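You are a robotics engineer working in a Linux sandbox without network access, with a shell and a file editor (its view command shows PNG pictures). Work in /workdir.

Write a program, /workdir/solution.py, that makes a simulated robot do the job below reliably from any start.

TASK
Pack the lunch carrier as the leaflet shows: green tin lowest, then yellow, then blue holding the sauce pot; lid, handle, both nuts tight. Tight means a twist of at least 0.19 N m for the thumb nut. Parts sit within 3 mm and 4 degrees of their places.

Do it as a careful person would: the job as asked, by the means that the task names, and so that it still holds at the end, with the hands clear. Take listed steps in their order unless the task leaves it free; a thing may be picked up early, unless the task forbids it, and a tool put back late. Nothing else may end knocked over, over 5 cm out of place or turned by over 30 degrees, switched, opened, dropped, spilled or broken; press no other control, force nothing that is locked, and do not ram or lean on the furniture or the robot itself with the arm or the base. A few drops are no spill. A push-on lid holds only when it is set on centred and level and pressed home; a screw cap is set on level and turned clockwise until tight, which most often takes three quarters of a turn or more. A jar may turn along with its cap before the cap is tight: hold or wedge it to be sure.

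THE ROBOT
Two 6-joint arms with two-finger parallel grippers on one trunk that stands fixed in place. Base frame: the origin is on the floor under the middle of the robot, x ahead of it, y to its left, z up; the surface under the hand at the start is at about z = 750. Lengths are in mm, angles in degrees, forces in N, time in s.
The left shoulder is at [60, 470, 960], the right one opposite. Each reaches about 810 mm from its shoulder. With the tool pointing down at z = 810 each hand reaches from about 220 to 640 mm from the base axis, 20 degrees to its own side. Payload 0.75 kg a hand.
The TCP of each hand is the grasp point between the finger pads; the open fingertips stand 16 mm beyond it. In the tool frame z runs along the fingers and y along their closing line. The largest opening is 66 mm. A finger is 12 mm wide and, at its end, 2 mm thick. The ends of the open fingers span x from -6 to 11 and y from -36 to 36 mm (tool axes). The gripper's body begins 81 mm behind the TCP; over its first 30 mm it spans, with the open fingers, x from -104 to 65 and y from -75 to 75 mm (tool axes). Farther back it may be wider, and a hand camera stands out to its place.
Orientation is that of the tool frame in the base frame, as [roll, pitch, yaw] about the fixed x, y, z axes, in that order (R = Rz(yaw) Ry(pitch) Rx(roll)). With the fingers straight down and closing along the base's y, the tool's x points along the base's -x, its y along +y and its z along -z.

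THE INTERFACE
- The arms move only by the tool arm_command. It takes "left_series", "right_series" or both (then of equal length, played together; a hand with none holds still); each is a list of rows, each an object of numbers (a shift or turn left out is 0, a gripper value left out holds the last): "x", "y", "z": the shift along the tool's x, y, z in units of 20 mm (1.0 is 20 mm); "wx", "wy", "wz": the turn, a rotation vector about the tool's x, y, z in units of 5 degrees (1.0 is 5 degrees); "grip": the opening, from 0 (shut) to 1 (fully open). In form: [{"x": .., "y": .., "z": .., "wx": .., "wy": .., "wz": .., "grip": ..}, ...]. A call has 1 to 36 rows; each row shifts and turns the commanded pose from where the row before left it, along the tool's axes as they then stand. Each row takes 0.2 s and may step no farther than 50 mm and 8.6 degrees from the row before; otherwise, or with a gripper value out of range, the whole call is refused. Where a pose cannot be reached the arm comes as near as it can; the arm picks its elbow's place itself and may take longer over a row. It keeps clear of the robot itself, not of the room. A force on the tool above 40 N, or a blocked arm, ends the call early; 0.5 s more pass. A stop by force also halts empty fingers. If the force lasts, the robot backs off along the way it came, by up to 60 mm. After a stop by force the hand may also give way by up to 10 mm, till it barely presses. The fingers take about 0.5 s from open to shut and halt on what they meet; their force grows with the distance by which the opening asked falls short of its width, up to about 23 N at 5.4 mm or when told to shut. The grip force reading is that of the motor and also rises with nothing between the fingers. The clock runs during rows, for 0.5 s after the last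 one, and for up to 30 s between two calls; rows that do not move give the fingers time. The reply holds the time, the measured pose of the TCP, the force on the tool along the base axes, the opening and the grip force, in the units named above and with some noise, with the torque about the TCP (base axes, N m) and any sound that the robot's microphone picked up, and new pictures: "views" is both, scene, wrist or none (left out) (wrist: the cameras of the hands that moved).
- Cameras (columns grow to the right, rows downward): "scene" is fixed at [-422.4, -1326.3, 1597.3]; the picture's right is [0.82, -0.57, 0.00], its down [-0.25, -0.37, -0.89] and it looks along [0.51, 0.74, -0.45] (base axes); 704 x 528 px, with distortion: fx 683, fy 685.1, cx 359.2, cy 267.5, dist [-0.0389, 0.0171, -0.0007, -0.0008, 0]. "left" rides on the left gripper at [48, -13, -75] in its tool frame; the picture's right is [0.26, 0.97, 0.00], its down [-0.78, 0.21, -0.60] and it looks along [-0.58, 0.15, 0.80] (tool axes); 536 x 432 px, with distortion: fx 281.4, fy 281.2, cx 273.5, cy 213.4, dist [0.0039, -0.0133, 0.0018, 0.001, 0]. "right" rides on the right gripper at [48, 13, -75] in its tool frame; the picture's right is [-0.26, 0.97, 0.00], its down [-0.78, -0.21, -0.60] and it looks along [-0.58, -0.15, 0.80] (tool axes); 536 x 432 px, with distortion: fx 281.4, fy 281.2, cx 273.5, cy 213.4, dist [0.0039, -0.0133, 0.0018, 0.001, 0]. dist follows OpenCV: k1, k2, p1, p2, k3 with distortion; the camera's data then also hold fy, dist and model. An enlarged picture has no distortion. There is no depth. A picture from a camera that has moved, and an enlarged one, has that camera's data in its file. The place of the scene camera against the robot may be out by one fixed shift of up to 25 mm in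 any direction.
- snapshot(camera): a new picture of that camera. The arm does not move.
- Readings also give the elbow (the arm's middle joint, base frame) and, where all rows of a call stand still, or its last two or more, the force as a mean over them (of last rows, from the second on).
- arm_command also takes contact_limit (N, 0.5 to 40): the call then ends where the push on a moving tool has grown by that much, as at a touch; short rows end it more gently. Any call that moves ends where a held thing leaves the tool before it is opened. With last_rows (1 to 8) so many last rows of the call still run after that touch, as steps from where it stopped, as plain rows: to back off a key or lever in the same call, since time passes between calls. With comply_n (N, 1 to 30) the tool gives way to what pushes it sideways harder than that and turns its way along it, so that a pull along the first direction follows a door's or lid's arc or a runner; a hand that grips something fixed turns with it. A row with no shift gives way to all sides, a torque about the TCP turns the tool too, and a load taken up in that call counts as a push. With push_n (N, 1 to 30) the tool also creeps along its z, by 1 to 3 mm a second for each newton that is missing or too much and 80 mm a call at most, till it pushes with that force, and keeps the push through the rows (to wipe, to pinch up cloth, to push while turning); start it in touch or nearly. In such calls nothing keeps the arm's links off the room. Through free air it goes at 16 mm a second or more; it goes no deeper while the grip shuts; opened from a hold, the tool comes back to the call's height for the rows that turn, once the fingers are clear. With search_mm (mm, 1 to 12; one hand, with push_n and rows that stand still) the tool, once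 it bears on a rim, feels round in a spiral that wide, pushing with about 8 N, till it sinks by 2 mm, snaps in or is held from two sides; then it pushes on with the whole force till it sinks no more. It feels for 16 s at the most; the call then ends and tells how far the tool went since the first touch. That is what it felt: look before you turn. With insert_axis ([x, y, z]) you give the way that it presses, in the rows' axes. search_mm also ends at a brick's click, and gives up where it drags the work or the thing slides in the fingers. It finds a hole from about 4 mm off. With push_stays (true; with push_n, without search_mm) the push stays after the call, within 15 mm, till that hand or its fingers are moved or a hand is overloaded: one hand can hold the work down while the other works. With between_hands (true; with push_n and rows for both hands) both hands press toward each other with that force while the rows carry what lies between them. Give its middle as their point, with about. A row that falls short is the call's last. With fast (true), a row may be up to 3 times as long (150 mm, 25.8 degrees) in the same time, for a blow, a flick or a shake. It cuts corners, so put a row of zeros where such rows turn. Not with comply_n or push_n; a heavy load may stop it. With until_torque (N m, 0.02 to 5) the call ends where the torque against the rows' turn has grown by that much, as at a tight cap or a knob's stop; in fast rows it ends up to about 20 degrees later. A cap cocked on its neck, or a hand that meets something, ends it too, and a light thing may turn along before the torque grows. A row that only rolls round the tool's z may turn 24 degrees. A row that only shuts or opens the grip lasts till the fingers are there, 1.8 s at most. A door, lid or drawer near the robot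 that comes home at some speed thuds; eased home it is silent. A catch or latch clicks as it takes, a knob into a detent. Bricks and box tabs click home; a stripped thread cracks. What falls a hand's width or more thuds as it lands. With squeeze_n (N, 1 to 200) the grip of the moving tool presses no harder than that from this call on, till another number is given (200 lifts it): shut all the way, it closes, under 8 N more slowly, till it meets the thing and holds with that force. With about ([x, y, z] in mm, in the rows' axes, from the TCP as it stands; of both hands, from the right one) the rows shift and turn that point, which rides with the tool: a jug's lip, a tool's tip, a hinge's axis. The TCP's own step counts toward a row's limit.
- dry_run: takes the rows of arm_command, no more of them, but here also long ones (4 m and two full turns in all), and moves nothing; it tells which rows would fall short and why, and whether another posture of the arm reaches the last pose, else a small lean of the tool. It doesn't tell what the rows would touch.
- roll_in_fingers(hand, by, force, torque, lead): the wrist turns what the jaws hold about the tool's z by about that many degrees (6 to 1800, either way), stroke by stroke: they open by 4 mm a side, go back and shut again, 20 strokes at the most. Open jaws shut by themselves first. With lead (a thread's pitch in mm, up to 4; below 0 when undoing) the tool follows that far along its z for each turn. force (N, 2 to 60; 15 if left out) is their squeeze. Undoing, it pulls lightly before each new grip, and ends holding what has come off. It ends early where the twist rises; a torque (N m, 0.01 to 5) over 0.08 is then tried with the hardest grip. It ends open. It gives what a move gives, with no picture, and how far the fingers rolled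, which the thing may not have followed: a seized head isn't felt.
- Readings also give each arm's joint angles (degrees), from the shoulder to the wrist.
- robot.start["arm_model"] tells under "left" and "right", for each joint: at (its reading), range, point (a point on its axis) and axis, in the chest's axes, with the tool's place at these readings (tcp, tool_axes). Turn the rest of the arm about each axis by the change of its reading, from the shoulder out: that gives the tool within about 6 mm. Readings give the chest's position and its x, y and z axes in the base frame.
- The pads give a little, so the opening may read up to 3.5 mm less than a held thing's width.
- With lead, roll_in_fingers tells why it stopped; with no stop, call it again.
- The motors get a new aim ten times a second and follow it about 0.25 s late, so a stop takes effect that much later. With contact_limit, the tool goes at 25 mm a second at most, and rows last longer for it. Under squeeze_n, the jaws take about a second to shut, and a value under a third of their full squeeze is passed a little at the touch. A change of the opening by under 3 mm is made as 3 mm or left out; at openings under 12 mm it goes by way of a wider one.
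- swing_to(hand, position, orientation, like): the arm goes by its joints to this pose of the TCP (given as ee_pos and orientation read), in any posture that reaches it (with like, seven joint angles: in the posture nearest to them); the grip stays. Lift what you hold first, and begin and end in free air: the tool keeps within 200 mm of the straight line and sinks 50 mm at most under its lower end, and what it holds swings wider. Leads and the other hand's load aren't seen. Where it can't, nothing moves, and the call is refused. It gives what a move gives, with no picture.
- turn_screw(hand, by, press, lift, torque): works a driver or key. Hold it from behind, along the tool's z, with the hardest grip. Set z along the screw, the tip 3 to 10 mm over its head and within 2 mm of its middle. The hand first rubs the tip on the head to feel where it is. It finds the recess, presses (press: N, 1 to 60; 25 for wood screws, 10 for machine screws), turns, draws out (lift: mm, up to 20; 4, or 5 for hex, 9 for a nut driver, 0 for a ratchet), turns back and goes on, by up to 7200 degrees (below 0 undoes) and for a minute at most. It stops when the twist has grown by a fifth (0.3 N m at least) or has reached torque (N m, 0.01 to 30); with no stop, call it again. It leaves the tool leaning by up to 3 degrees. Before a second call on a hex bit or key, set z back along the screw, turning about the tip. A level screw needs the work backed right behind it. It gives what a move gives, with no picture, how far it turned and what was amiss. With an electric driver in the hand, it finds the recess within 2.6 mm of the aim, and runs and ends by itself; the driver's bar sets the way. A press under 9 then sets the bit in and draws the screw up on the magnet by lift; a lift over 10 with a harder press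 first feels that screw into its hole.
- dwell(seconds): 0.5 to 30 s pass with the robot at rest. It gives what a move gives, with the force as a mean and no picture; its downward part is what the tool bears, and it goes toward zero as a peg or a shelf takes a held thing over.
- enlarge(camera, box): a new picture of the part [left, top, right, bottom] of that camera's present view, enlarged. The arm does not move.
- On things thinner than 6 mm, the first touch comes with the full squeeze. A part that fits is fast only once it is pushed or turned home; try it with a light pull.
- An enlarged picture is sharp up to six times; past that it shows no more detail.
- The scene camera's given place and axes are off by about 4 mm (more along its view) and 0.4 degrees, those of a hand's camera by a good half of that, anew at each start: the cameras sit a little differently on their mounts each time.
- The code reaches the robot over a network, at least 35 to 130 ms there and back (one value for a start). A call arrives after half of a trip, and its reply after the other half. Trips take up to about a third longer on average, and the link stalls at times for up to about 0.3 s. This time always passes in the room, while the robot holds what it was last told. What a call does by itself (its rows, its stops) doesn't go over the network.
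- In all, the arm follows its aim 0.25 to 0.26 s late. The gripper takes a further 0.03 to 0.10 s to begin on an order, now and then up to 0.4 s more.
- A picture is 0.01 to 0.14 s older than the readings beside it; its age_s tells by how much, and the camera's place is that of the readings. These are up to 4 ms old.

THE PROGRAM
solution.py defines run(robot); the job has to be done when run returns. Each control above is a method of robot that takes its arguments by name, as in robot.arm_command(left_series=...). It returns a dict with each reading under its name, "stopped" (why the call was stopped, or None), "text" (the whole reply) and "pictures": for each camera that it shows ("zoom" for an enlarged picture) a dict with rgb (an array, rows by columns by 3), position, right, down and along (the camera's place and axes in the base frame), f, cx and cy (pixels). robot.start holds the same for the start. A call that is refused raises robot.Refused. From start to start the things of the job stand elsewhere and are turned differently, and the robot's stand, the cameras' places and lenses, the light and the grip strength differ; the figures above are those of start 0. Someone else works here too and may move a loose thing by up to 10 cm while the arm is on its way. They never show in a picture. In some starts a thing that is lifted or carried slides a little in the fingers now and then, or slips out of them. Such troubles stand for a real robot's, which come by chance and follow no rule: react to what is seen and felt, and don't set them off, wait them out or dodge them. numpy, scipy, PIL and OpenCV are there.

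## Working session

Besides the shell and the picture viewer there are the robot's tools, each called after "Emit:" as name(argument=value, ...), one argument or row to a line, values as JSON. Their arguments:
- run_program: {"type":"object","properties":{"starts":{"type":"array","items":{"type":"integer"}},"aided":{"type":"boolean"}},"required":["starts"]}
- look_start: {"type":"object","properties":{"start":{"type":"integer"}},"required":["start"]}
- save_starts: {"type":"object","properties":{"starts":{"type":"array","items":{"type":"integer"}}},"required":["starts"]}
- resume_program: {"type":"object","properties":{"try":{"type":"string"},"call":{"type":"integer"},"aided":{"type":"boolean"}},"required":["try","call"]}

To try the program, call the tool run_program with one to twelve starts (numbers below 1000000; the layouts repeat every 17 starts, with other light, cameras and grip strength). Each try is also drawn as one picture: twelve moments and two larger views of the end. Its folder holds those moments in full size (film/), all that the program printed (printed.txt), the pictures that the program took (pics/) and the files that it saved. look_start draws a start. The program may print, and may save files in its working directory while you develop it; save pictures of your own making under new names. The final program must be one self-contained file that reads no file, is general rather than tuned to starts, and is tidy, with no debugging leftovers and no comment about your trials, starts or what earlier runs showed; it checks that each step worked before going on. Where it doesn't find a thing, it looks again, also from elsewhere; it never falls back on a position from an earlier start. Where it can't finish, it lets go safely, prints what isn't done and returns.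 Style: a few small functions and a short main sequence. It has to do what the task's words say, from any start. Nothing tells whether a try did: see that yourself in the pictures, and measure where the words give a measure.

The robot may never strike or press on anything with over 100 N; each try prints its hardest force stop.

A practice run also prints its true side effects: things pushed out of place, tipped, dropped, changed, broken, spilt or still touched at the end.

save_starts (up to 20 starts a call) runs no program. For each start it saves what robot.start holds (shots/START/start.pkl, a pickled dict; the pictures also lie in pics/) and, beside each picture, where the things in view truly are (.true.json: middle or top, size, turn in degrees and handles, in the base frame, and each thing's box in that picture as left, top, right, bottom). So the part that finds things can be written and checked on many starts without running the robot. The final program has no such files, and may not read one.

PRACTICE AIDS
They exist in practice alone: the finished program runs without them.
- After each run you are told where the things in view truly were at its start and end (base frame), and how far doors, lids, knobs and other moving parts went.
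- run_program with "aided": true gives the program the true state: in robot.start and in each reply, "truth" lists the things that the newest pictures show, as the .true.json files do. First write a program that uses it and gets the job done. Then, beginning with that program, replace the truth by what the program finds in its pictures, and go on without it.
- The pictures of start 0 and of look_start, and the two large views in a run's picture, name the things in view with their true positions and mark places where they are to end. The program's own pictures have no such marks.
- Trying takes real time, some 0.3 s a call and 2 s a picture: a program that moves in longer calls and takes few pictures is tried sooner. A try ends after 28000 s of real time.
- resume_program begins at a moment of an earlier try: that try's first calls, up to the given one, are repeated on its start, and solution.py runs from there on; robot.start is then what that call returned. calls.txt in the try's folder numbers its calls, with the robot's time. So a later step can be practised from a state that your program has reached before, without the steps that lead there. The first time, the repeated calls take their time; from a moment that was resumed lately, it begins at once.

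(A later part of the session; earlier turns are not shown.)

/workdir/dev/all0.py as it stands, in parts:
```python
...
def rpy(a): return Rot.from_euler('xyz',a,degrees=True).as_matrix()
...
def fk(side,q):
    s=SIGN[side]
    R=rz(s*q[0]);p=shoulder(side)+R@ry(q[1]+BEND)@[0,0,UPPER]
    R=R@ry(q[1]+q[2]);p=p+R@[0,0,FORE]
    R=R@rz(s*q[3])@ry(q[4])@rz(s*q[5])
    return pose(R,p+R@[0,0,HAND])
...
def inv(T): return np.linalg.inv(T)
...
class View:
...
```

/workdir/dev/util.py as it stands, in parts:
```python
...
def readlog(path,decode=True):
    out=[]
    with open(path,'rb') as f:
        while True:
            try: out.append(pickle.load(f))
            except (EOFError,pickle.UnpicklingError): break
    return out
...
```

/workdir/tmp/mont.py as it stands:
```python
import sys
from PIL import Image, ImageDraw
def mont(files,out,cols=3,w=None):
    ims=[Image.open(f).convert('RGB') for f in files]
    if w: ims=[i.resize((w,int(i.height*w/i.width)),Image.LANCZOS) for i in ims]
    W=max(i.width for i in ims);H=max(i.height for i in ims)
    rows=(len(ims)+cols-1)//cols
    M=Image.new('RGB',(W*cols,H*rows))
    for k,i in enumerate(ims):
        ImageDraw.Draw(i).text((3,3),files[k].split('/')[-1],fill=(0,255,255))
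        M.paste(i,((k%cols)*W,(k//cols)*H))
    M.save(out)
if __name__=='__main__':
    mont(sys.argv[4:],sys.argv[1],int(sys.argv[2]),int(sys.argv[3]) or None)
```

```bash
cd /workdir; cat tmp/c.py; cat solution.py | tail -120
```

```text
import sys; sys.path.insert(0,'/workdir/dev')
from all0 import *
data=pickle.load(open('/workdir/tmp/cal2.pkl','rb'))
def six(T): return np.r_[T[:3,3],vr(T[:3,:3])]
def feats(side,q):
    T=fk(side,q);S=shoulder(side);w=T[:3,3]-HAND*T[:3,2]-S;r=np.hypot(*w[:2]);e=UPPER*np.sin(np.radians(q[1]+BEND))
    dz=np.array([(fk(side,q+np.eye(6)[j]*.1)[2,3]-T[2,3])/np.radians(.1) for j in range(6)])
    return -np.array([0,-r/500,-(r-e)/300,dz[3]/200,dz[4]/200,T[2,1]])
SIG=dict(off=[2,2,2,2,3,4],sag=[.01,1,1,1,1,1],lash=[.5]*6,base=[10]*3+[2]*3,mount=[2]*3+[.3]*3,tool=[10]*3+[4]*3,gain=[1]*6,wrot=[4]*3)
def model(d,P):
    q=d['q']+P.get('off',0)+P.get('sag',0)*d['g']+P.get('lash',0)*np.sign(d['q']-d['qp'])+P.get('gain',0)*(d['q']-[30,20,80,0,80,0])/57
    T=fk(d['side'],q)@d['fix']
    if 'wrot' in P: T=pose(rv(P['wrot'])@T[:3,:3],T[:3,3])
    if 'base' in P: S=pose(np.eye(3),shoulder(d['side']));T=nudge(S,P['base'])@inv(S)@T
    if 'tool' in P: T=nudge(T,P['tool'])
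    C=T@d['mount']
    if 'mount' in P: C=nudge(C,P['mount'])
    return six(inv(nudge(d['obj'],P[d['t']['name']]))@C@d['meas'])
for run in ('007_start1','007_start9'):
  for side in ('right','left'):
    D=[d for d in data if d['run']==run and d['side']==side and d['s']>.6 and d['kind'] in('tin','lid','frame')]
    for d in D:
        v=View(pic(d['p']));d['read']=v.T@inv(d['mount']);d['obj']=true_pose(d['t']);d['meas']=inv(v.T)@d['T']
        q=ik(side,d['read']);d['q']=q if q is not None and abs(q-d['q']).max()<1 else d['q'];d['fix']=inv(fk(side,d['q']))@d['read'];d['g']=feats(side,d['q'])
    print(run,side,len(D))
    for use in (('off','mount','sag','base'),):
        sig={k:SIG[k] for k in use};sig.update({d['t']['name']:[.3,.3,.3,.05,.05,.3] for d in D});S=np.concatenate(list(sig.values()))
        def un(x):
            P={};i=0
            for k,v in sig.items(): P[k]=x[i:i+len(v)];i+=len(v)
            return P
        f=lambda x:np.array([model(d,un(x)) for d in D]).ravel()
        x=S*0;J=np.stack([(f(x+e*.01)-f(x))/.01 for e in np.eye(len(S))],1);W=np.tile([1,1,1,3,3,3],len(D))**2*2.
        for it in range(4): x=x-np.linalg.solve(J.T*W@J+np.diag(1/S**2),J.T*W@f(x)+x/S**2)
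        print('  ',','.join(use).ljust(32),np.sqrt((f(x).reshape(-1,6)**2).mean(0)), un(x)['off'] if len(use)==2 else '')
    print('     ',{k:v.round(2).tolist() for k,v in un(x).items() if k in use})
        out=[];R=s.cmd[:3,:3]
        for i in range(n):
            t=R.T@d/n/20;o=w/n/5
            out.append(dict(x=t[0],y=t[1],z=t[2],wx=o[0],wy=o[1],wz=o[2]));R=R@rv(w/n)
        return [{k:float(v) for k,v in r.items()} for r in out]
    def go(s,G,step=30,still=0,**kw):
        rows=s.rows(G,step)+[{}]*still
        for i in range(0,len(rows),36):
            s.take(s.r.arm_command(**{s.side+'_series':rows[i:i+36]},**(kw if i+36>=len(rows) else {})))
        s.cmd=G.copy()
    def grip(s,mm,**kw):
        s.take(s.r.arm_command(**{s.side+'_series':[{'grip':mm/66}]},**kw))
    def err(s,G): return G[:3,3]-s.T[:3,3], vr(G[:3,:3]@s.T[:3,:3].T)
    def settle(s,G,n=3,gain=1,**kw):
        for i in range(n):
            d,w=s.err(G)
            s.go(pose(rv(w*gain)@s.cmd[:3,:3],s.cmd[:3,3]+d*gain),**kw)
    def show(s,tag,G):
        d,w=s.err(G);c,cw=s.err(s.cmd)
        print(tag,'t',s.last['time_s'],'err',d,w,'cmd-read',c,cw,'F',s.F,'tq',s.tq,'w',s.w,'q',s.q)
import cv2
UPPER=305.85;BEND=11.23;FORE=300.;HAND=199.7
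SIGN={'left':-1,'right':1}
def shoulder(side): return np.array([60,-470.*SIGN[side],960])
def rx(a): return rv([a,0,0])
def ry(a): return rv([0,a,0])
def rz(a): return rv([0,0,a])
def fk(side,q):
    s=SIGN[side]
    R=rz(s*q[0]);p=shoulder(side)+R@ry(q[1]+BEND)@[0,0,UPPER]
    R=R@ry(q[1]+q[2]);p=p+R@[0,0,FORE]
    R=R@rz(s*q[3])@ry(q[4])@rz(s*q[5])
    return pose(R,p+R@[0,0,HAND])
def ik(side,T):
    s=SIGN[side];w=T[:3,3]-HAND*T[:3,2]-shoulder(side);d=np.linalg.norm(w)
    if d>=UPPER+FORE: return None
    a=np.degrees(np.arctan2(w[1],w[0]))
    q1=np.degrees(np.arccos(w[2]/d)-np.arccos((UPPER**2+d*d-FORE**2)/(2*UPPER*d)))-BEND
    q2=np.degrees(np.arccos((d*d-UPPER**2-FORE**2)/(2*UPPER*FORE)))+BEND
    M=(rz(a)@ry(q1+q2)).T@T[:3,:3]
    e=Rot.from_matrix(M).as_euler('ZYZ',degrees=True)
    return np.array([s*a,q1,q2,s*e[0],e[1],s*e[2]])
class Log:
    def __init__(s,robot): s.r=robot;s.start=robot.start;s.Refused=robot.Refused;s.f=open('log.pkl','wb');s.n=0
    def __getattr__(s,name):
        def call(**kw):
            r=getattr(s.r,name)(**kw);s.n+=1
            pickle.dump((s.n,name,kw,{k:(v if k!='pictures' else {c:{a:(b if a!='rgb' else cv2.imencode('.jpg',b,[1,97,cv2.IMWRITE_JPEG_SAMPLING_FACTOR,cv2.IMWRITE_JPEG_SAMPLING_FACTOR_444])[1]) for a,b in p.items()} for c,p in v.items()}) for k,v in r.items()}),s.f);s.f.flush()
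            return r
        return call
def project(p,X):
    X=np.atleast_2d(X)-p['position'];z=X@p['along']
    return np.c_[p['cx']+p['f']*(X@p['right'])/z,p['cy']+p.get('fy',p['f'])*(X@p['down'])/z]
def rows_of(T,poses):
    out=[]
    for U in poses:
        D=np.linalg.inv(T)@U;T=U
        out.append(dict(zip(('x','y','z','wx','wy','wz'),map(float,np.r_[D[:3,3]/20,vr(D[:3,:3])/5]))))
    return out
def follow(a,poses,still=0,**kw):
    rows=rows_of(a.cmd,poses)+[{}]*still
    for i in range(0,len(rows),36): a.take(a.r.arm_command(**{a.side+'_series':rows[i:i+36]},**kw))
    a.cmd=poses[-1].copy()
    if a.last['stopped'] or 'out of reach' in a.last['text']: a.cmd=a.T.copy();print([l for l in a.last['text'].split('\n') if 'reach' in l])
def jgo(a,G,still=0):
    q0=ik(a.side,a.cmd);q1=ik(a.side,G)
    if q0 is None: q0=np.delete(a.q,2)
    for n in range(1,200):
        P=[fk(a.side,q0+(q1-q0)*(i+1)/n) for i in range(n)];R=np.array([list(r.values()) for r in rows_of(a.cmd,P)])
        if np.linalg.norm(R[:,:3],axis=1).max()<2 and np.linalg.norm(R[:,3:],axis=1).max()<1.68: break
    follow(a,P,still)
CAL={'right':{'off': [0.29, -0.5, -0.19, -1.99, -1.37, -0.18], 'mount': [1.6, -0.08, -1.85, 0.23, 0.01, -0.04], 'sag': [0.0, 0.12, -0.17, -0.16, -0.09, -0.21], 'base': [-5.07, 3.0, 3.98, -0.37, 0.99, 0.29]},'left':{'off': [0.75, -0.07, -0.32, -4.55, -1.8, -2.39], 'mount': [1.62, -0.79, 1.56, 0.57, 0.02, -0.01], 'sag': [0.0, 0.32, 0.15, 0.97, 0.97, 0.68], 'base': [-5.4, -2.93, 6.72, -0.05, 0.43, -0.75]}}

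def inv(T): return np.linalg.inv(T)
def nudge(T,x): return T@pose(rv(x[3:]),x[:3])
def feats(side,q):
    T=fk(side,q);S=shoulder(side);w=T[:3,3]-HAND*T[:3,2]-S;r=np.hypot(*w[:2]);e=UPPER*np.sin(np.radians(q[1]+BEND))
    dz=np.array([(fk(side,q+np.eye(6)[j]*.1)[2,3]-T[2,3])/np.radians(.1) for j in range(6)])
    return -np.array([0,-r/500,-(r-e)/300,dz[3]/200,dz[4]/200,T[2,1]])
def cmd_for(side,T):
    P=CAL[side];S=pose(np.eye(3),shoulder(side));q=ik(side,inv(nudge(S,P['base'])@inv(S))@T)
    q=q-P['off'];q=q-P['sag']*feats(side,q);return fk(side,q)
def up(T,h): return pose(np.eye(3),[0,0,h])@T
def tgo(a,T,still=1): jgo(a,cmd_for(a.side,T),still)
def line(a,T,h0,h1,step=6,bias=np.zeros(3),**kw):
    n=int(np.ceil(abs(h1-h0)/step));follow(a,[pose(np.eye(3),bias)@cmd_for(a.side,up(T,h)) for h in np.linspace(h0,h1,n+1)],1,**kw)
    return cmd_for(a.side,up(T,h1))[:3,3]-a.T[:3,3]
def szoom(robot,X,size):
    p=robot.start['pictures']['scene'];u=project(p,X)[0];h=size/2*p['f']/((np.array(X)-p['position'])@p['along'])
    r=robot.enlarge(camera='scene',box=[float(v) for v in np.clip((u[0]-h,u[1]-h*.75,u[0]+h,u[1]+h*.75),0,[704,528]*2)]);return r
def tell(robot,r,*names):
    for t in r['truth']:
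        if any(n in t['name'] for n in names): print('   #%d'%robot.n,t['name'],t['centre'],t['yaw'],t['tilt'],t['foot_top_z'])
def weigh(a,T,h):
    line(a,T,h,h+20);f1=a.r.dwell(seconds=1)[a.side+'_contact_force'];line(a,T,h+20,h);r=a.r.dwell(seconds=1);print('   weigh',f1,r[a.side+'_contact_force'],r[a.side+'_torque'])
def shift(robot,a,name,G,H,opening,size,lift=40):
    tgo(a,up(G,60));a.grip(opening);b=line(a,G,60,25);print(name,'err',b,line(a,G,25,0,bias=b),a.F)
    a.grip(0);print('   w',a.w,a.last[a.side+'_gripper_force']);tell(robot,szoom(robot,G[:3,3],100),name)
    line(a,G,0,lift,bias=b);tell(robot,szoom(robot,up(G,lift-30)[:3,3],size),name);weigh(a,G,lift)
    robot.dwell(seconds=20);tell(robot,robot.snapshot(camera=a.side),name)
    tgo(a,up(H,lift));line(a,H,lift,-1);tell(robot,robot.snapshot(camera='scene'),name);a.grip(opening);line(a,H,0,60);tell(robot,robot.snapshot(camera='scene'),name)
def run(robot):
    robot=Log(robot)
    R=Arm(robot,'right');L=Arm(robot,'left')
    robot.start['pictures']=robot.snapshot(camera='scene')['pictures']
    Y=pose(ry(-25),[0,0,0])
    G=down(0,[523,-104,880])@Y@pose(np.eye(3),[-2.5,0,-8]);shift(robot,R,'frame',G,down(-35,[437,-192,880])@Y@pose(np.eye(3),[-2.5,0,-8]),40,400,lift=35)
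    tgo(R,down(0,[350,-300,1000]))

    LAG=np.array([.1,.9,.3,.15,.22,.2])
    for name,G in (('high',down(-30,[540,-400,945])),('low',down(-30,[400,-470,830]))):
      for step,run_up in ((3,15),(1.5,9)):
        hs=np.r_[np.arange(run_up,-.1,-step)];Q=np.array([ik('right',up(G,h)) for h in hs]);sg=np.sign(np.round(Q[-1]-Q[0],2));print(name,step,Q[-1]-Q[0])
        jgo(R,up(G,30));b=LAG*sg
        for k in range(7):
            follow(R,[fk('right',q) for q in [Q[0]+b-2*LAG*sg]*2+[Q[0]+b-LAG*sg]+list(Q+b)],1)
            d,w=R.err(G);e=Q[-1]-ik('right',R.T);b=b+e*(1 if k==0 else .5);print('  ',d,w,e)
        R.take(robot.dwell(seconds=3));print('   dwell',*R.err(G))
        for h in (0,-3,-6,-9):
            follow(R,[fk('right',ik('right',up(G,x))+b) for x in np.arange(h-step,h-3.1,-step)],1);print('   on',*R.err(up(G,h-3)))
```

View /workdir/start0/pics/000_scene.png

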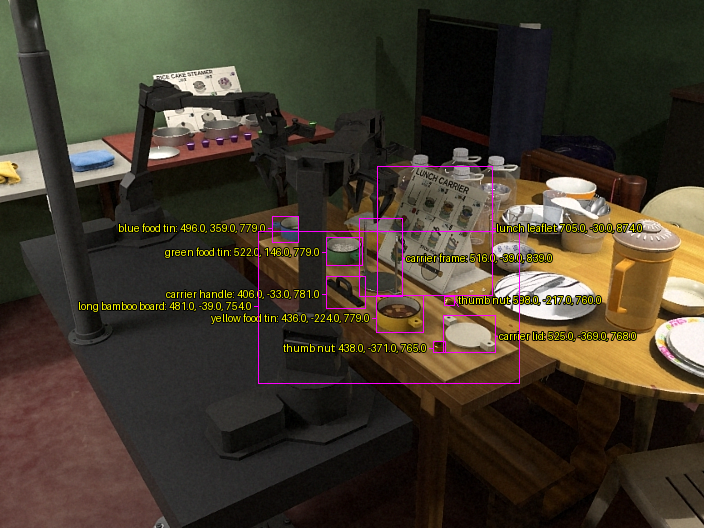

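```bash
cd /workdir; ls shots/1 shots/1/pics runs/007_start1 runs/008_start1 | head -80; python -c "
import json,glob
for s in range(17):
    seen={}
    for f in glob.glob(f'shots/{s}/pics/*.true.json'):
        d=json.load(open(f))
        L=d if isinstance(d,list) else d.get('things',d)
        for t in L: seen[(t['name'],tuple(t['centre']))]=t
    print(s,' | '.join('%s(%d,%d,%d)y%d t%d'%(k[0].replace(' food tin','').replace('carrier ','').replace('thumb ','').replace('red sauce ','').replace('long bamboo ','').replace('lunch ',''),*t['centre'],t['yaw'],t['tilt']) for k,t in sorted(seen.items()) if any(n in k[0] for n in ('tin','carrier','nut','pot','board','leaflet'))))
"
```

```text
runs/007_start1:
calls.txt
film
film.png
log.pkl
pics
printed.txt
solution.py
tags.pkl

runs/008_start1:
calls.txt
film
film.png
log.pkl
pics
printed.txt
solution.py

shots/1:
pics
start.pkl

shots/1/pics:
000_left.json
000_left.png
000_left.true.json
000_right.json
000_right.png
000_right.true.json
000_scene.json
000_scene.png
000_scene.true.json
0 blue(496,359,779)y138 t0 | frame(516,-39,839)y-90 t0 | handle(406,-33,781)y-90 t0 | lid(525,-369,768)y-90 t0 | green(522,146,779)y-90 t0 | board(481,-39,754)y-90 t0 | leaflet(705,-30,874)y-88 t0 | pot(416,167,769)y19 t0 | nut(438,-371,765)y-126 t0 | nut(598,-217,760)y-46 t39 | yellow(436,-224,779)y-90 t0
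1 blue(478,376,779)y-18 t0 | frame(524,-36,839)y-91 t0 | handle(414,-30,781)y-91 t0 | lid(482,-414,768)y27 t0 | green(532,148,779)y-91 t0 | board(489,-36,754)y-91 t0 | leaflet(713,-35,874)y-90 t0 | pot(440,192,769)y41 t0 | nut(374,-116,762)y-153 t52 | nut(526,-188,765)y-109 t0 | yellow(441,-220,779)y-91 t0
2 blue(412,387,779)y69 t0 | frame(524,1,839)y-89 t0 | handle(414,4,781)y-89 t0 | lid(558,-360,768)y-14 t0 | green(525,186,779)y-89 t0 | board(489,0,754)y-89 t0 | leaflet(713,15,874)y-90 t0 | pot(378,225,769)y74 t0 | nut(562,-133,765)y-89 t0 | nut(594,-212,765)y96 t0 | yellow(440,-205,779)y7 t0
3 blue(288,473,779)y-115 t0 | frame(371,60,839)y96 t0 | handle(270,55,781)y-90 t0 | lid(296,-319,768)y97 t0 | green(385,235,779)y-90 t0 | board(345,50,754)y-90 t0 | leaflet(563,65,874)y-90 t0 | pot(267,243,769)y136 t0 | nut(400,-99,765)y-132 t0 | nut(415,-145,765)y-90 t0 | yellow(300,-135,779)y-90 t0
4 blue(501,286,779)y-59 t0 | frame(573,-91,839)y-90 t0 | handle(440,-36,781)y-95 t0 | lid(654,-418,767)y-89 t9 | green(577,94,779)y-90 t0 | board(538,-92,754)y-90 t0 | leaflet(763,-85,874)y-90 t0 | pot(462,78,769)y-90 t0 | nut(464,-356,765)y83 t0 | nut(641,-287,765)y4 t0 | yellow(492,-253,779)y-178 t0
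5 blue(361,490,779)y-166 t0 | frame(422,71,839)y-90 t0 | handle(312,75,781)y-90 t0 | lid(471,-248,768)y124 t0 | green(426,256,779)y-90 t0 | board(387,70,754)y-90 t0 | leaflet(613,115,874)y-90 t0 | pot(325,210,769)y-100 t0 | nut(356,-39,765)y-61 t0 | nut(409,-75,765)y-35 t0 | yellow(309,-196,779)y93 t0
6 blue(566,287,779)y73 t0 | frame(579,-110,839)y-90 t0 | handle(447,-106,781)y-94 t0 | lid(505,-485,768)y166 t0 | green(523,96,779)y-88 t0 | board(544,-110,754)y-90 t0 | leaflet(763,-85,874)y-90 t0 | pot(428,57,767)y-173 t26 | nut(583,-282,765)y-97 t0 | nut(635,-220,765)y-71 t0 | yellow(500,-295,779)y-90 t0
7 blue(361,383,779)y117 t0 | frame(480,-3,839)y-90 t0 | handle(345,50,781)y78 t0 | lid(492,-332,768)y-90 t0 | green(483,183,779)y-90 t0 | board(445,-3,754)y-90 t0 | leaflet(663,15,874)y-90 t0 | pot(327,215,767)y178 t24 | nut(382,-306,765)y143 t0 | nut(553,-191,765)y48 t0 | yellow(400,-163,779)y-174 t0
8 blue(531,354,779)y158 t0 | frame(530,0,839)y-90 t0 | handle(420,5,781)y-90 t0 | lid(503,-376,768)y-8 t0 | green(535,185,779)y-90 t0 | board(495,0,754)y-90 t0 | leaflet(713,15,874)y-90 t0 | pot(400,222,769)y35 t0 | nut(565,-135,765)y-90 t0 | nut(592,-217,765)y162 t0 | yellow(437,-173,779)y-155 t0
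9 blue(413,310,779)y33 t0 | frame(430,-64,839)y-90 t0 | handle(320,-59,781)y-90 t0 | lid(460,-433,768)y12 t0 | green(435,121,779)y-90 t0 | board(395,-64,754)y-90 t0 | leaflet(613,-35,874)y-90 t0 | pot(296,61,769)y35 t0 | nut(436,-176,765)y-13 t0 | nut(497,-248,765)y-66 t0 | yellow(351,-249,779)y-90 t0
10 blue(468,447,779)y-149 t0 | frame(471,80,839)y-91 t0 | handle(361,87,781)y-91 t0 | lid(453,-299,768)y-3 t0 | green(479,265,779)y-91 t0 | board(436,81,754)y-91 t0 | leaflet(659,69,874)y-89 t0 | pot(367,220,769)y24 t0 | nut(323,131,762)y-115 t52 | nut(492,-206,765)y-17 t0 | yellow(389,-104,779)y-91 t0
11 blue(423,434,779)y-180 t0 | frame(480,50,839)y-90 t0 | handle(368,67,781)y-102 t0 | lid(507,-334,768)y85 t0 | green(526,274,779)y178 t0 | board(445,50,754)y-90 t0 | leaflet(663,65,874)y-90 t0 | pot(340,196,769)y57 t0 | nut(368,-262,765)y-117 t0 | nut(559,-196,761)y-22 t49 | yellow(400,-135,779)y-90 t0
12 blue(461,514,779)y-8 t0 | frame(530,100,839)y-90 t0 | handle(388,90,781)y-90 t0 | lid(593,-222,768)y72 t0 | green(523,278,779)y5 t0 | board(495,100,754)y-90 t0 | pot(437,404,769)y118 t0 | nut(439,137,765)y-34 t0 | nut(565,-35,765)y-90 t0 | yellow(450,-85,779)y-90 t0
13 blue(401,322,779)y148 t0 | frame(430,-50,839)y-90 t0 | handle(320,-45,781)y-90 t0 | lid(462,-429,768)y-171 t0 | green(435,135,779)y-90 t0 | board(395,-50,754)y-90 t0 | leaflet(613,-35,874)y-90 t0 | pot(276,196,766)y139 t20 | nut(349,-341,765)y87 t0 | nut(447,-276,765)y107 t0 | yellow(350,-235,779)y-90 t0
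14 blue(439,393,779)y-78 t0 | frame(524,18,839)y-91 t0 | handle(414,24,781)y-91 t0 | lid(561,-366,768)y150 t0 | green(531,202,779)y-91 t0 | board(489,18,754)y-91 t0 | pot(396,162,769)y-17 t0 | nut(425,-297,765)y-42 t0 | nut(604,-135,760)y156 t38 | yellow(442,-167,779)y-91 t0
15 blue(410,311,779)y155 t0 | frame(480,-100,839)y-90 t0 | handle(370,-95,781)y-90 t0 | lid(452,-474,768)y147 t0 | green(485,85,779)y-90 t0 | board(445,-100,754)y-90 t0 | leaflet(663,-85,874)y-90 t0 | pot(343,46,769)y8 t0 | nut(327,-53,760)y16 t34 | nut(514,-208,765)y-64 t0 | yellow(400,-285,779)y-90 t0
16 blue(500,321,779)y9 t0 | frame(523,-95,839)y-91 t0 | handle(455,53,781)y-174 t0 | lid(546,-487,768)y174 t0 | green(571,140,779)y178 t0 | board(488,-94,754)y-91 t0 | leaflet(713,-85,874)y-90 t0 | pot(400,142,769)y92 t0 | nut(428,-406,765)y150 t0 | nut(584,45,765)y-5 t0 | yellow(440,-279,779)y-91 t0
```

```bash
cd /workdir; python tmp/mont.py tmp/m.png 3 536 shots/0/pics/000_left.png shots/0/pics/000_right.png shots/4/pics/000_right.png shots/6/pics/000_left.png shots/10/pics/000_left.png shots/14/pics/000_right.png; cat shots/0/pics/000_left.json; python - <<'E'
import sys; sys.path.insert(0,'dev')
from util import *
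L=readlog('runs/008_start1/log.pkl')
for n,name,kw,r in L[:12]:
    print(n,name,[ (k,v) for k,v in r.items() if k in('stopped','time_s')], list(r.keys())[:30] if n<4 else '')
    if name=='enlarge': print({k:v for k,v in r['pictures']['zoom'].items() if k!='rgb'})
print(L[2][3]['text'])
E
```

```text
{"position": [232.6, 60.6, 1123.4], "right": [-0.255, 0.9669, 0.0102], "down": [0.7786, 0.1991, 0.5952], "along": [0.5735, 0.1598, -0.8035], "f": 281.4, "cx": 273.5, "cy": 213.4, "fy": 281.2, "dist": [0.0039, -0.0133, 0.0018, 0.001, 0], "model": "radial", "age_s": 0.022}1 arm_command [('stopped', None), ('time_s', 2.6)] ['stopped', 'text', 'time_s', 'left_ee_pos', 'left_orientation', 'left_contact_force', 'left_torque', 'left_grip_width', 'left_gripper_force', 'left_joint angles', 'left_elbow', 'right_ee_pos', 'right_orientation', 'right_contact_force', 'right_torque', 'right_grip_width', 'right_gripper_force', 'right_joint angles', 'right_elbow', "left joints allow a turn about the tool's z of", 'chest position', 'chest axes', 'truth', 'pictures']
2 arm_command [('stopped', None), ('time_s', 5.4)] ['stopped', 'text', 'time_s', 'left_ee_pos', 'left_orientation', 'left_contact_force', 'left_torque', 'left_grip_width', 'left_gripper_force', 'left_joint angles', 'left_elbow', 'right_ee_pos', 'right_orientation', 'right_contact_force', 'right_torque', 'right_grip_width', 'right_gripper_force', 'right_joint angles', 'right_elbow', "right joints allow a turn about the tool's z of", 'chest position', 'chest axes', 'truth', 'pictures']
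3 arm_command [('stopped', None), ('time_s', 6.4)] ['stopped', 'text', 'time_s', 'left_ee_pos', 'left_orientation', 'left_contact_force', 'left_mean force', 'left_torque', 'left_grip_width', 'left_gripper_force', 'left_joint angles', 'left_elbow', 'right_ee_pos', 'right_orientation', 'right_contact_force', 'right_mean force', 'right_torque', 'right_grip_width', 'right_gripper_force', 'right_joint angles', 'right_elbow', "right joints allow a turn about the tool's z of", 'chest position', 'chest axes', 'truth', 'pictures']
4 arm_command [('stopped', None), ('time_s', 8.5)] 
5 arm_command [('stopped', None), ('time_s', 10.5)] 
6 arm_command [('stopped', None), ('time_s', 12.0)] 
7 enlarge [('stopped', None)] 
{'position': array([  61.9, -860. , 1269.9]), 'right': array([ 0.8764, -0.4816,  0.    ]), 'down': array([-0.2095, -0.3813, -0.9004]), 'along': array([ 0.4336,  0.7891, -0.4351]), 'f': 4828.7, 'cx': -466.9, 'cy': -1164.3, 'age_s': 0.079}
8 arm_command [('stopped', None), ('time_s', 14.5)] 
9 enlarge [('stopped', None)] 
{'position': array([  61.9, -860. , 1269.9]), 'right': array([ 0.8764, -0.4816,  0.    ]), 'down': array([-0.2095, -0.3813, -0.9004]), 'along': array([ 0.4336,  0.7891, -0.4351]), 'f': 1863.9, 'cx': 32.3, 'cy': -223.5, 'age_s': 0.093}
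10 arm_command [('stopped', None), ('time_s', 16.4)] 
11 dwell [('stopped', None), ('time_s', 18.0)] 
12 arm_command [('stopped', None), ('time_s', 19.8)] 
time_s: 6.4
left_ee_pos: [302.2, 448.6, 996.9]
left_orientation: [-179.4, -0.8, -179.9]
left_contact_force: [4.8, -1.0, 0.4]
left_mean force: [4.9, -0.98, 1.05]
left_torque: [0.05, 0.12, 0.03]
left_grip_width: 66.1
left_gripper_force: 0.0
left_joint angles: [4.4, -20.0, 0.0, 122.7, 0.7, 78.1, 4.3]
left_elbow: [13.0, 473.8, 1262.0]
right_ee_pos: [426.6, -443.1, 839.0]
right_orientation: [177.1, 0.6, -154.9]
right_contact_force: [0.5, 0.3, 2.1]
right_mean force: [0.48, 0.57, 2.59]
right_torque: [-0.04, 0.09, 0.01]
right_grip_width: 45.1
right_gripper_force: 0.1
right_joint angles: [2.6, 16.0, 0.0, 114.0, 3.8, 50.6, -24.9]
right_elbow: [199.9, -464.1, 1231.9]
right joints allow a turn about the tool's z of: [200.0, -150.0]
chest position: [-0.1, -0.2, 960.2]
chest axes: [[1.0, 0.0, 0.0], [0.0, 1.0, 0.0], [0.0, 0.0, 1.0]]
```

View /workdir/tmp/m.png

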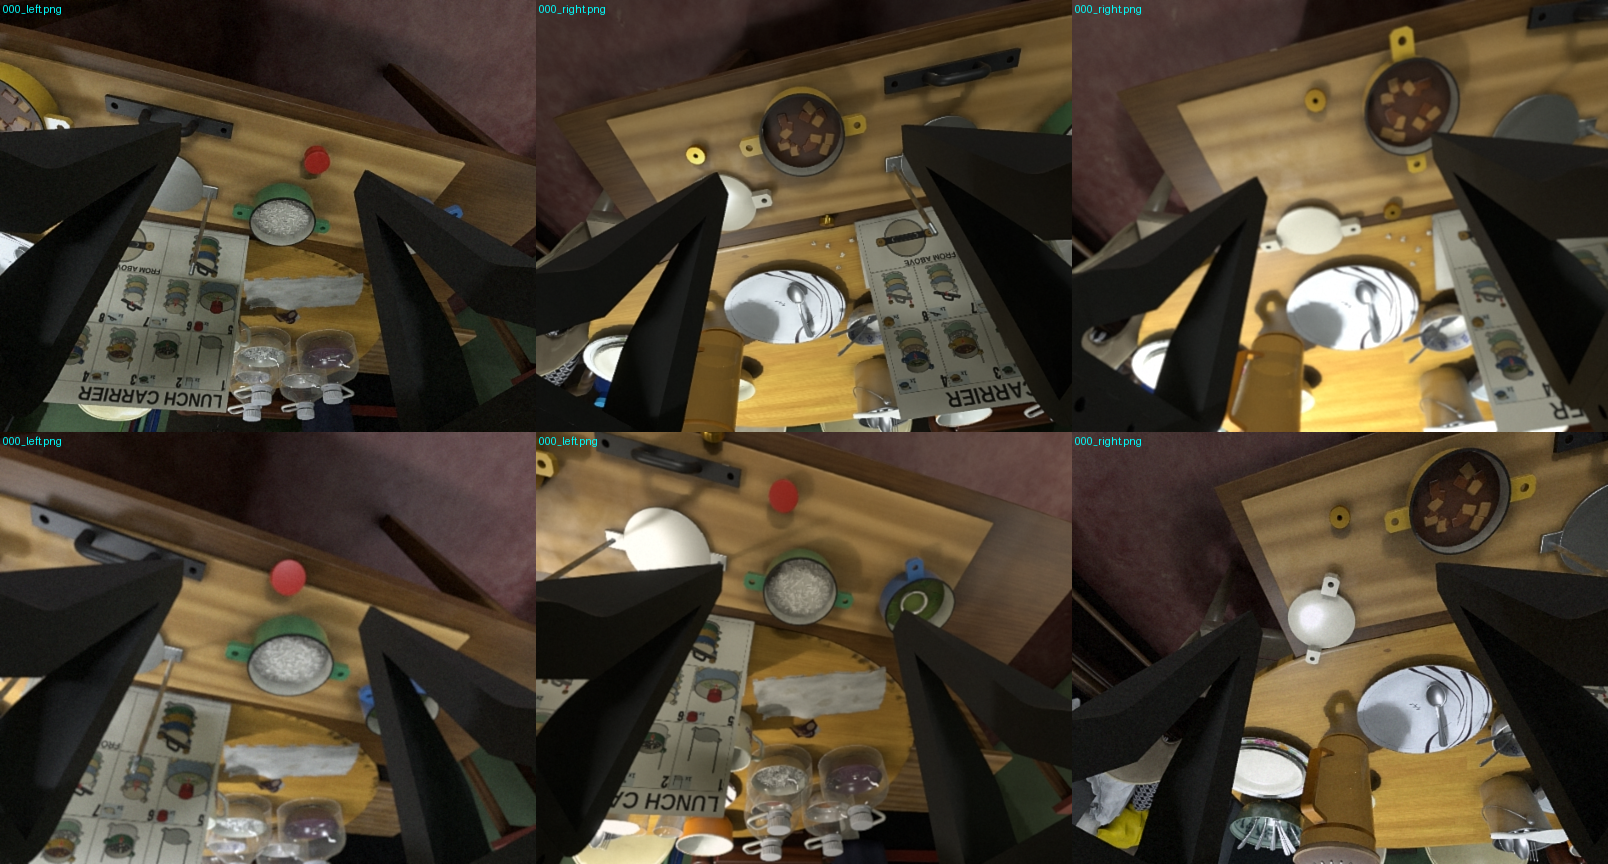

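```bash
mkdir -p /workdir/src && cd /workdir/src && cat > a_geometry.py <<'E'
"""Pack the lunch carrier: three tins, the sauce pot, the lid, the handle and two nuts.

The hand cameras find each part by fitting its edges.  The same sightings tell how far the
arms truly are from their readings.  One hand sets a part on while the other one watches.
Lengths are in mm, angles in degrees, and poses are 4 x 4 matrices.
"""
from functools import lru_cache
from itertools import accumulate, combinations, islice, product

import cv2
import numpy as np
from numpy.linalg import inv, norm
from scipy.linalg import cho_factor, cho_solve
from scipy.spatial import ConvexHull, cKDTree


class Trouble(Exception):
    """A step did not work."""


# ------------------------------------------------------------------------------ geometry

X, Y, Z = np.eye(3)


def pose(shift=(0, 0, 0), turn=(0, 0, 0)):
    T = np.eye(4)
    T[:3, :3] = cv2.Rodrigues(np.radians(turn, dtype=float))[0]
    T[:3, 3] = shift
    return T


def six(T):
    """The shift and the rotation vector of a pose."""
    return np.concatenate([T[:3, 3], np.degrees(cv2.Rodrigues(T[:3, :3])[0][:, 0])])


def nudged(T, step):
    return T @ pose(step[:3], step[3:])


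def raised(T, height):
    return pose(height * Z) @ T


def apply(T, points):
    return np.asarray(points) @ T[:3, :3].T + T[:3, 3]


def unit(v):
    return v / (norm(v, axis=-1, keepdims=True) + 1e-12)


def angle(a, b):
    return np.degrees(np.arccos(np.clip(unit(a) @ unit(b), -1, 1)))


def swung(T, a, b, pivot):
    """The pose turned about a pivot by the shortest turn that takes direction a to b."""
    return pose(pivot, unit(np.cross(a, b)) * angle(a, b)) @ pose(-pivot) @ T


def ring(radius, z, x=0, count=24):
    a = np.arange(count) * 2 * np.pi / count
    return np.c_[x + radius * np.cos(a), radius * np.sin(a), np.full(count, float(z))]


class Shape:
    """Convex solids, which hide and block, and the edges and round wires seen in a picture."""

    def __init__(self):
        self.solids = []
        self.skin = np.zeros((0, 3))
        self.wires = np.zeros((0, 7))  # point, direction, radius signed by the side it shows

    def solid(self, corners):
        self.solids.append(np.unique(ConvexHull(corners).equations.round(4), axis=0))

    def lump(self, corners):
        """A solid that is only to be avoided, not looked for."""
        corners = np.array(list(corners), float)
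        self.solid(corners)
        far = [(a + b) / 2 for a, b in combinations(corners, 2) if norm(a - b) > 60]
        self.skin = np.unique([*self.skin, *corners, *far], axis=0)
        return self

    def wire(self, points, directions, radius):
        for side in {radius, -radius}:
            self.wires = np.r_[self.wires, np.c_[points, directions, [side] * len(points)]]
        if radius < 7:
            self.skin = np.r_[self.skin, points]
        return self

    def circle(self, radius, z, x=0, thick=0):
        points = ring(radius, z, x, 72 if radius > 30 else 36 if radius > 6 else 12)
        return self.wire(points, np.cross(Z, points - x * X) / radius, thick)

    def line(self, a, b, thick=0):
        a, b = np.array([a, b], float)
        count = int(norm(b - a) / 4 + 1)
        points = a + np.outer((np.arange(count) + 0.5) / count, b - a)
        return self.wire(points, [unit(b - a)] * count, thick)

    def drum(self, radius, z0, z1, x=0):
        self.solid(np.r_[ring(radius, z0, x), ring(radius, z1, x)])
        return self.line((x, 0, z0), (x, 0, z1), radius)

    def slab(self, outline, z0, z1, closed=True):
        low, high = (np.c_[outline, [z] * len(outline)] for z in (z0, z1))
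        self.solid(np.r_[low, high])
        for i in range(len(outline)):
            self.line(low[i], high[i])
            if closed or i:
                self.line(low[i - 1], low[i]).line(high[i - 1], high[i])
        return self

    def edges(self, eye):
        """Points on the edges and on the outlines of the wires, and their directions."""
        point, direction, radius = self.wires[:, :3], self.wires[:, 3:6], self.wires[:, 6:]
        across = np.cross(direction, eye - point)
        near = np.minimum(abs(radius) / (norm(across, axis=1, keepdims=True) + 1e-9), 1)
        across = unit(across)
        out = near * abs(radius) * np.cross(across, direction)
        out += np.sqrt(1 - near ** 2) * radius * across
        return point + out * (near < 0.85), direction

    def hides(self, points, eye, grow):
        """Which points lie behind the solids, these being grown by a margin."""
        hidden = np.zeros(len(points), bool)
        for planes in self.solids:
            b = planes[:, :3] @ eye[:, None] + planes[:, 3:] - grow
            a = planes[:, :3] @ points.T + planes[:, 3:] - grow
            maybe = ~((a > 0) & (b > 0)).any(0)
            if b.max() > 0 and maybe.any():
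                a = a[:, maybe]
                cut = a / (a - b + 1e-12)
                hidden[maybe] |= np.where(a > 0, cut, 0).max(0) < np.where(b > 0, cut, 1).min(0)
        return hidden

    def gap(self, points, limit):
        """About how far the nearest point is from the solids, up to a limit."""
        low, high = self.skin.min(0) - limit, self.skin.max(0) + limit
        near = points[((points > low) & (points < high)).all(1)].T
        if not near.size:
            return limit
        return min(limit, *((p[:, :3] @ near + p[:, 3:]).max(0).min() for p in self.solids))


E
cat > b_parts.py <<'E'
# ----------------------------------------------------------------------------- the parts

BOARD_TOP = 758
BOARD_HALF = np.array([107.5, 430])
ROD_X, ROD_TOP = 68, 162


def oblong(x0, x1, half, corner=0):
    end = [(x1 - corner, -half), (x1, corner - half), (x1, half - corner), (x1 - corner, half)]
    return np.array([(x0, -half), *(end if corner else end[1:3]), (x0, half)])


def tin_shape():
    shape = Shape().drum(51.8, 4.5, 40).circle(50.9, 41.6, thick=1.15).circle(51.8, 4.5)
    for end in (1, -1):
        shape.slab(end * oblong(50, 78.9, 11, 4.45), 25.4, 34.9, closed=False)
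        shape.circle(4.1, 34.9, end * ROD_X)
    return shape


def lid_shape():
    shape = Shape().drum(51.9, 5.2, 8.7).circle(51.9, 5.2).circle(51.9, 8.7)
    for end in (1, -1):
        shape.slab(end * oblong(51, 78.9, 11, 4.45), 6, 20).circle(4.05, 20, end * ROD_X)
    return shape


def handle_shape():
    shape = Shape().slab(oblong(-78.9, 78.9, 9.8), 0.5, 8).line((-18, 0, 39.5), (18, 0, 39.5), 5.9)
    shape.solid([(x, y, z + 39.5) for x in (-32, 32) for y, z, _ in ring(5.9, 0)])
    for end in (1, -1):
        shape.circle(3.8, 8, end * ROD_X).drum(5.9, 8, 30, end * 29)
    return shape


def frame_shape():
    shape = Shape().drum(55.8, 0.5, 5.6).circle(55.8, 0.5).circle(55.8, 5.6)
    for end in (1, -1):
        shape.slab(end * oblong(54, 77.4, 10.9), 0.5, 5.5, closed=False)
        shape.drum(3, 6, ROD_TOP - 1, end * ROD_X).circle(2, ROD_TOP, end * ROD_X)
    return shape


def nut_shape():
    shape = Shape().drum(13, 3.7, 13.5).circle(12.3, 14).circle(12.3, 3.7).circle(3.4, 14)
    return shape.drum(7, 0, 3.7).circle(7, 0).circle(3.4, 0)


def pot_shape():
    shape = Shape().drum(18, 16.3, 22.5).circle(17.9, 23).circle(18, 16.3)
    return shape.drum(16.7, 1, 16.3).circle(16, 0.1)


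def board_shape():
    shape = Shape()
    corners = np.c_[oblong(-BOARD_HALF[0], *BOARD_HALF), np.zeros(4)]
    for i in range(4):
        shape.line(corners[i - 1], corners[i])
    return shape


@lru_cache(None)
def hand_shape(opening):
    """Fingers, their rail, the wrist, the camera and the bracket opposite it."""
    shape = Shape()
    for side in (1, -1):
        tip, root = side * (opening / 2 + np.array([[0, 2], [0, 23]]))
        shape.lump([*product((-3.5, 8.5), tip, [16]), *product((-23, 29), root, [-52])])
        shape.lump(product((-23, 31), root, (-55, -81)))
    shape.lump(product((-22, 30), (-75, 75), (-81, -112)))
    shape.lump(product((-36, 36), (-32, 32), (-112, -235)))
    shape.lump(product((38, 62), (-26, 26), (-68, -96)))
    return shape.lump(product((-108, -36), (-24, 24), (-96, -148)))


def forearm_shape():
    shape = Shape()
    for z in (-40, 70, 180):
        shape.lump(product((-40, 40), (-40, 40), (z, z + 110)))
    return shape


TIN, LID, HANDLE, FRAME = tin_shape(), lid_shape(), handle_shape(), frame_shape()
NUT, POT, BOARD, FOREARM = nut_shape(), pot_shape(), board_shape(), forearm_shape()


E
cat > c_belief.py <<'E'
# ------------------------------------------------------------------------ what is known


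class Guess:
    """A pose that depends on some of the unknowns; calling it gives its best value now."""

    def __init__(self, value, index=()):
        self.value, self.index = value, np.array(index, int)

    def __call__(self):
        return self.value()

    def __matmul__(self, other):
        return Guess(lambda: self() @ other(), np.union1d(self.index, other.index))


class Belief:
    """Robust least squares over the errors of the arms and the poses of the things."""

    def __init__(self):
        self.x, self.sigma, self.facts = np.zeros(0), np.zeros(0), []

    def unknowns(self, sigma):
        self.x, self.sigma = np.r_[self.x, np.zeros(len(sigma))], np.r_[self.sigma, sigma]
        return np.arange(len(self.x) - len(sigma), len(self.x))

    def near(self, T, mm, degrees):
        """A new unknown pose, about that far from the given one."""
        index = self.unknowns([mm] * 3 + [degrees] * 3)
        return Guess(lambda: nudged(T, self.x[index]), index)

    def slopes(self, misfit, index):
        base, columns = misfit(), []
        for i in index:
            self.x[i] += 0.01
            columns.append((misfit() - base) / 0.01)
            self.x[i] -= 0.01
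        return np.array(columns).T

    def equations(self):
        matrix, pull = np.diag(self.sigma ** -2), self.x / self.sigma ** 2
        for misfit, index, slopes in self.facts:
            error = misfit()
            weight = 1 / (1 + error @ error / 30)
            matrix[np.ix_(index, index)] += weight * slopes.T @ slopes
            pull[index] += weight * slopes.T @ error
        return cho_factor(matrix), pull

    def accept(self, misfit, index, surprise=40):
        """Take in a fact, given by its misfit in standard errors, unless it is too surprising."""
        slopes = np.zeros((len(misfit()), len(self.x)))
        slopes[:, index] = self.slopes(misfit, index)
        spread = slopes @ cho_solve(self.equations()[0], slopes.T) + np.eye(len(slopes))
        if misfit() @ inv(spread) @ misfit() > surprise:
            return False
        self.facts.append([misfit, index, slopes[:, index]])
        for _ in range(12):
            step = cho_solve(*self.equations())
            self.x -= step
            if abs(step).max() < 0.05:
                break
            self.facts[-1][2] = self.slopes(misfit, index)
        return True


E
cd /workdir; python - <<'E'
import pickle,numpy as np,sys
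sys.path.insert(0,'dev')
from all0 import *
for s in range(17):
    r=pickle.load(open(f'shots/{s}/start.pkl','rb'))
    o=[]
    for side in('left','right'):
        q=np.delete(r[side+'_joint angles'],2);T=pose(rpy(r[side+'_orientation']),r[side+'_ee_pos'])
        p=r['pictures'][side];M=inv(T)@View(p).T
        o+=[(fk(side,q)[:3,3]-T[:3,3]).round(1),T[:3,3].round(),M[:3,3].round(1),p['f']]
    print(s,r['chest position'],*o)
E
```

```text
0 [-0.1, 0.1, 960.0] [-0.3 -0.3 -0.2] [ 280.   74. 1048.] [ 48.2 -12.3 -75.7] 281.4 [0.3 0.1 0.2] [ 360. -214. 1052.] [ 47.   13.5 -74.5] 281.4
1 [-0.1, -0.2, 960.2] [ 0.  -0.1  0.2] [393. 142. 974.] [ 47.1 -13.2 -75.9] 281.4 [-0.1 -0.   0.1] [ 323. -145. 1011.] [ 47.8  11.2 -74.5] 281.4
2 [0.0, -0.0, 959.9] [-0.1 -0.1  0.2] [ 274.   96. 1079.] [ 48.6 -12.7 -75.8] 281.4 [ 0.1 -0.2 -0. ] [ 382. -170.  974.] [ 47.9  14.1 -74.2] 281.4
3 [-0.0, 0.1, 960.0] [ 0.1  0.2 -0.4] [ 330.  130. 1005.] [ 48.5 -12.3 -75.5] 281.4 [-0.1 -0.2  0. ] [ 336. -113. 1046.] [ 47.1  13.8 -74.2] 281.4
4 [-0.2, 0.0, 960.0] [0.4 0.  0. ] [ 284.   58. 1043.] [ 47.6 -13.2 -75.4] 281.4 [-0.2  0.1 -0. ] [ 446. -326. 1034.] [ 49.   12.7 -74.7] 281.4
5 [-0.0, -0.1, 960.0] [0.  0.1 0.1] [ 318.  156. 1021.] [ 47.5 -13.3 -75.5] 281.4 [-0.1 -0.2 -0.3] [ 341.  -93. 1010.] [ 48.4  12.1 -74.5] 281.4
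6 [-0.1, 0.0, 959.9] [ 0.1 -0.1 -0. ] [354.  16. 971.] [ 48.  -12.2 -75.4] 281.4 [ 0.3  0.4 -0.2] [ 360. -341. 1054.] [ 46.6  13.3 -74.4] 281.4
7 [0.1, 0.0, 960.0] [ 0.2 -0.1  0.7] [ 274.   97. 1083.] [ 48.4 -12.5 -75.6] 281.4 [-0.2 -0.  -0.4] [ 365. -204. 1019.] [ 47.2  13.4 -74.8] 281.4
8 [-0.1, -0.0, 960.0] [ 0.1 -0.3  0.2] [ 331.  127. 1035.] [ 47.2 -13.1 -75.6] 281.4 [0.3 0.2 0.1] [ 385. -161.  974.] [ 48.5  12.4 -74.7] 281.4
9 [-0.0, -0.2, 960.1] [ 0.1  0.5 -0.2] [ 289.   29. 1062.] [ 48.3 -12.9 -75.6] 281.4 [-0.1  0.1 -0.2] [ 371. -338. 1054.] [ 48.8  13.6 -74.6] 281.4
10 [-0.1, -0.1, 960.2] [-0.  -0.2 -0.3] [ 352.  226. 1082.] [ 48.3 -12.3 -75.4] 281.4 [-0.4  0.2 -0.3] [ 346.  -76. 1028.] [ 47.   13.4 -74.5] 281.4
11 [0.1, -0.0, 959.8] [ 0.  -0.   0.4] [ 337.  109. 1031.] [ 48.4 -11.7 -75.8] 281.4 [ 0.2  0.  -0.2] [ 388. -156.  974.] [ 46.7  14.1 -74.5] 281.4
12 [0.1, 0.0, 960.0] [ 0.1 -0.   0.2] [ 364.  278. 1089.] [ 47.8 -12.1 -75.7] 281.4 [-0.1  0.3 -0.2] [ 289.  -21. 1050.] [ 46.8  13.4 -74.6] 281.4
13 [-0.2, 0.1, 959.9] [ 0.1 -0.1  0. ] [ 353.   29. 1000.] [ 46.8 -12.9 -75.9] 281.4 [-0.1  0.2 -0. ] [ 358. -281. 1025.] [ 47.6  11.3 -74.4] 281.4
14 [0.2, -0.1, 959.9] [-0.2  0.   0. ] [ 269.  110. 1078.] [ 46.7 -13.1 -75.6] 281.4 [-0.1 -0.1  0.2] [ 403. -268. 1061.] [ 48.3  11.2 -74.2] 281.4
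15 [-0.0, 0.1, 960.0] [ 0.1 -0.2 -0. ] [349.  56. 973.] [ 47.6 -12.  -75.9] 281.4 [0.1 0.1 0.1] [ 402. -350. 1056.] [ 46.3  13.  -74.2] 281.4
16 [-0.1, -0.1, 960.1] [ 0.2  0.1 -0. ] [350.  53. 972.] [ 47.2 -12.  -75.6] 281.4 [-0.1 -0.1 -0.4] [ 343. -240. 1097.] [ 46.7  11.8 -74.3] 281.4
```

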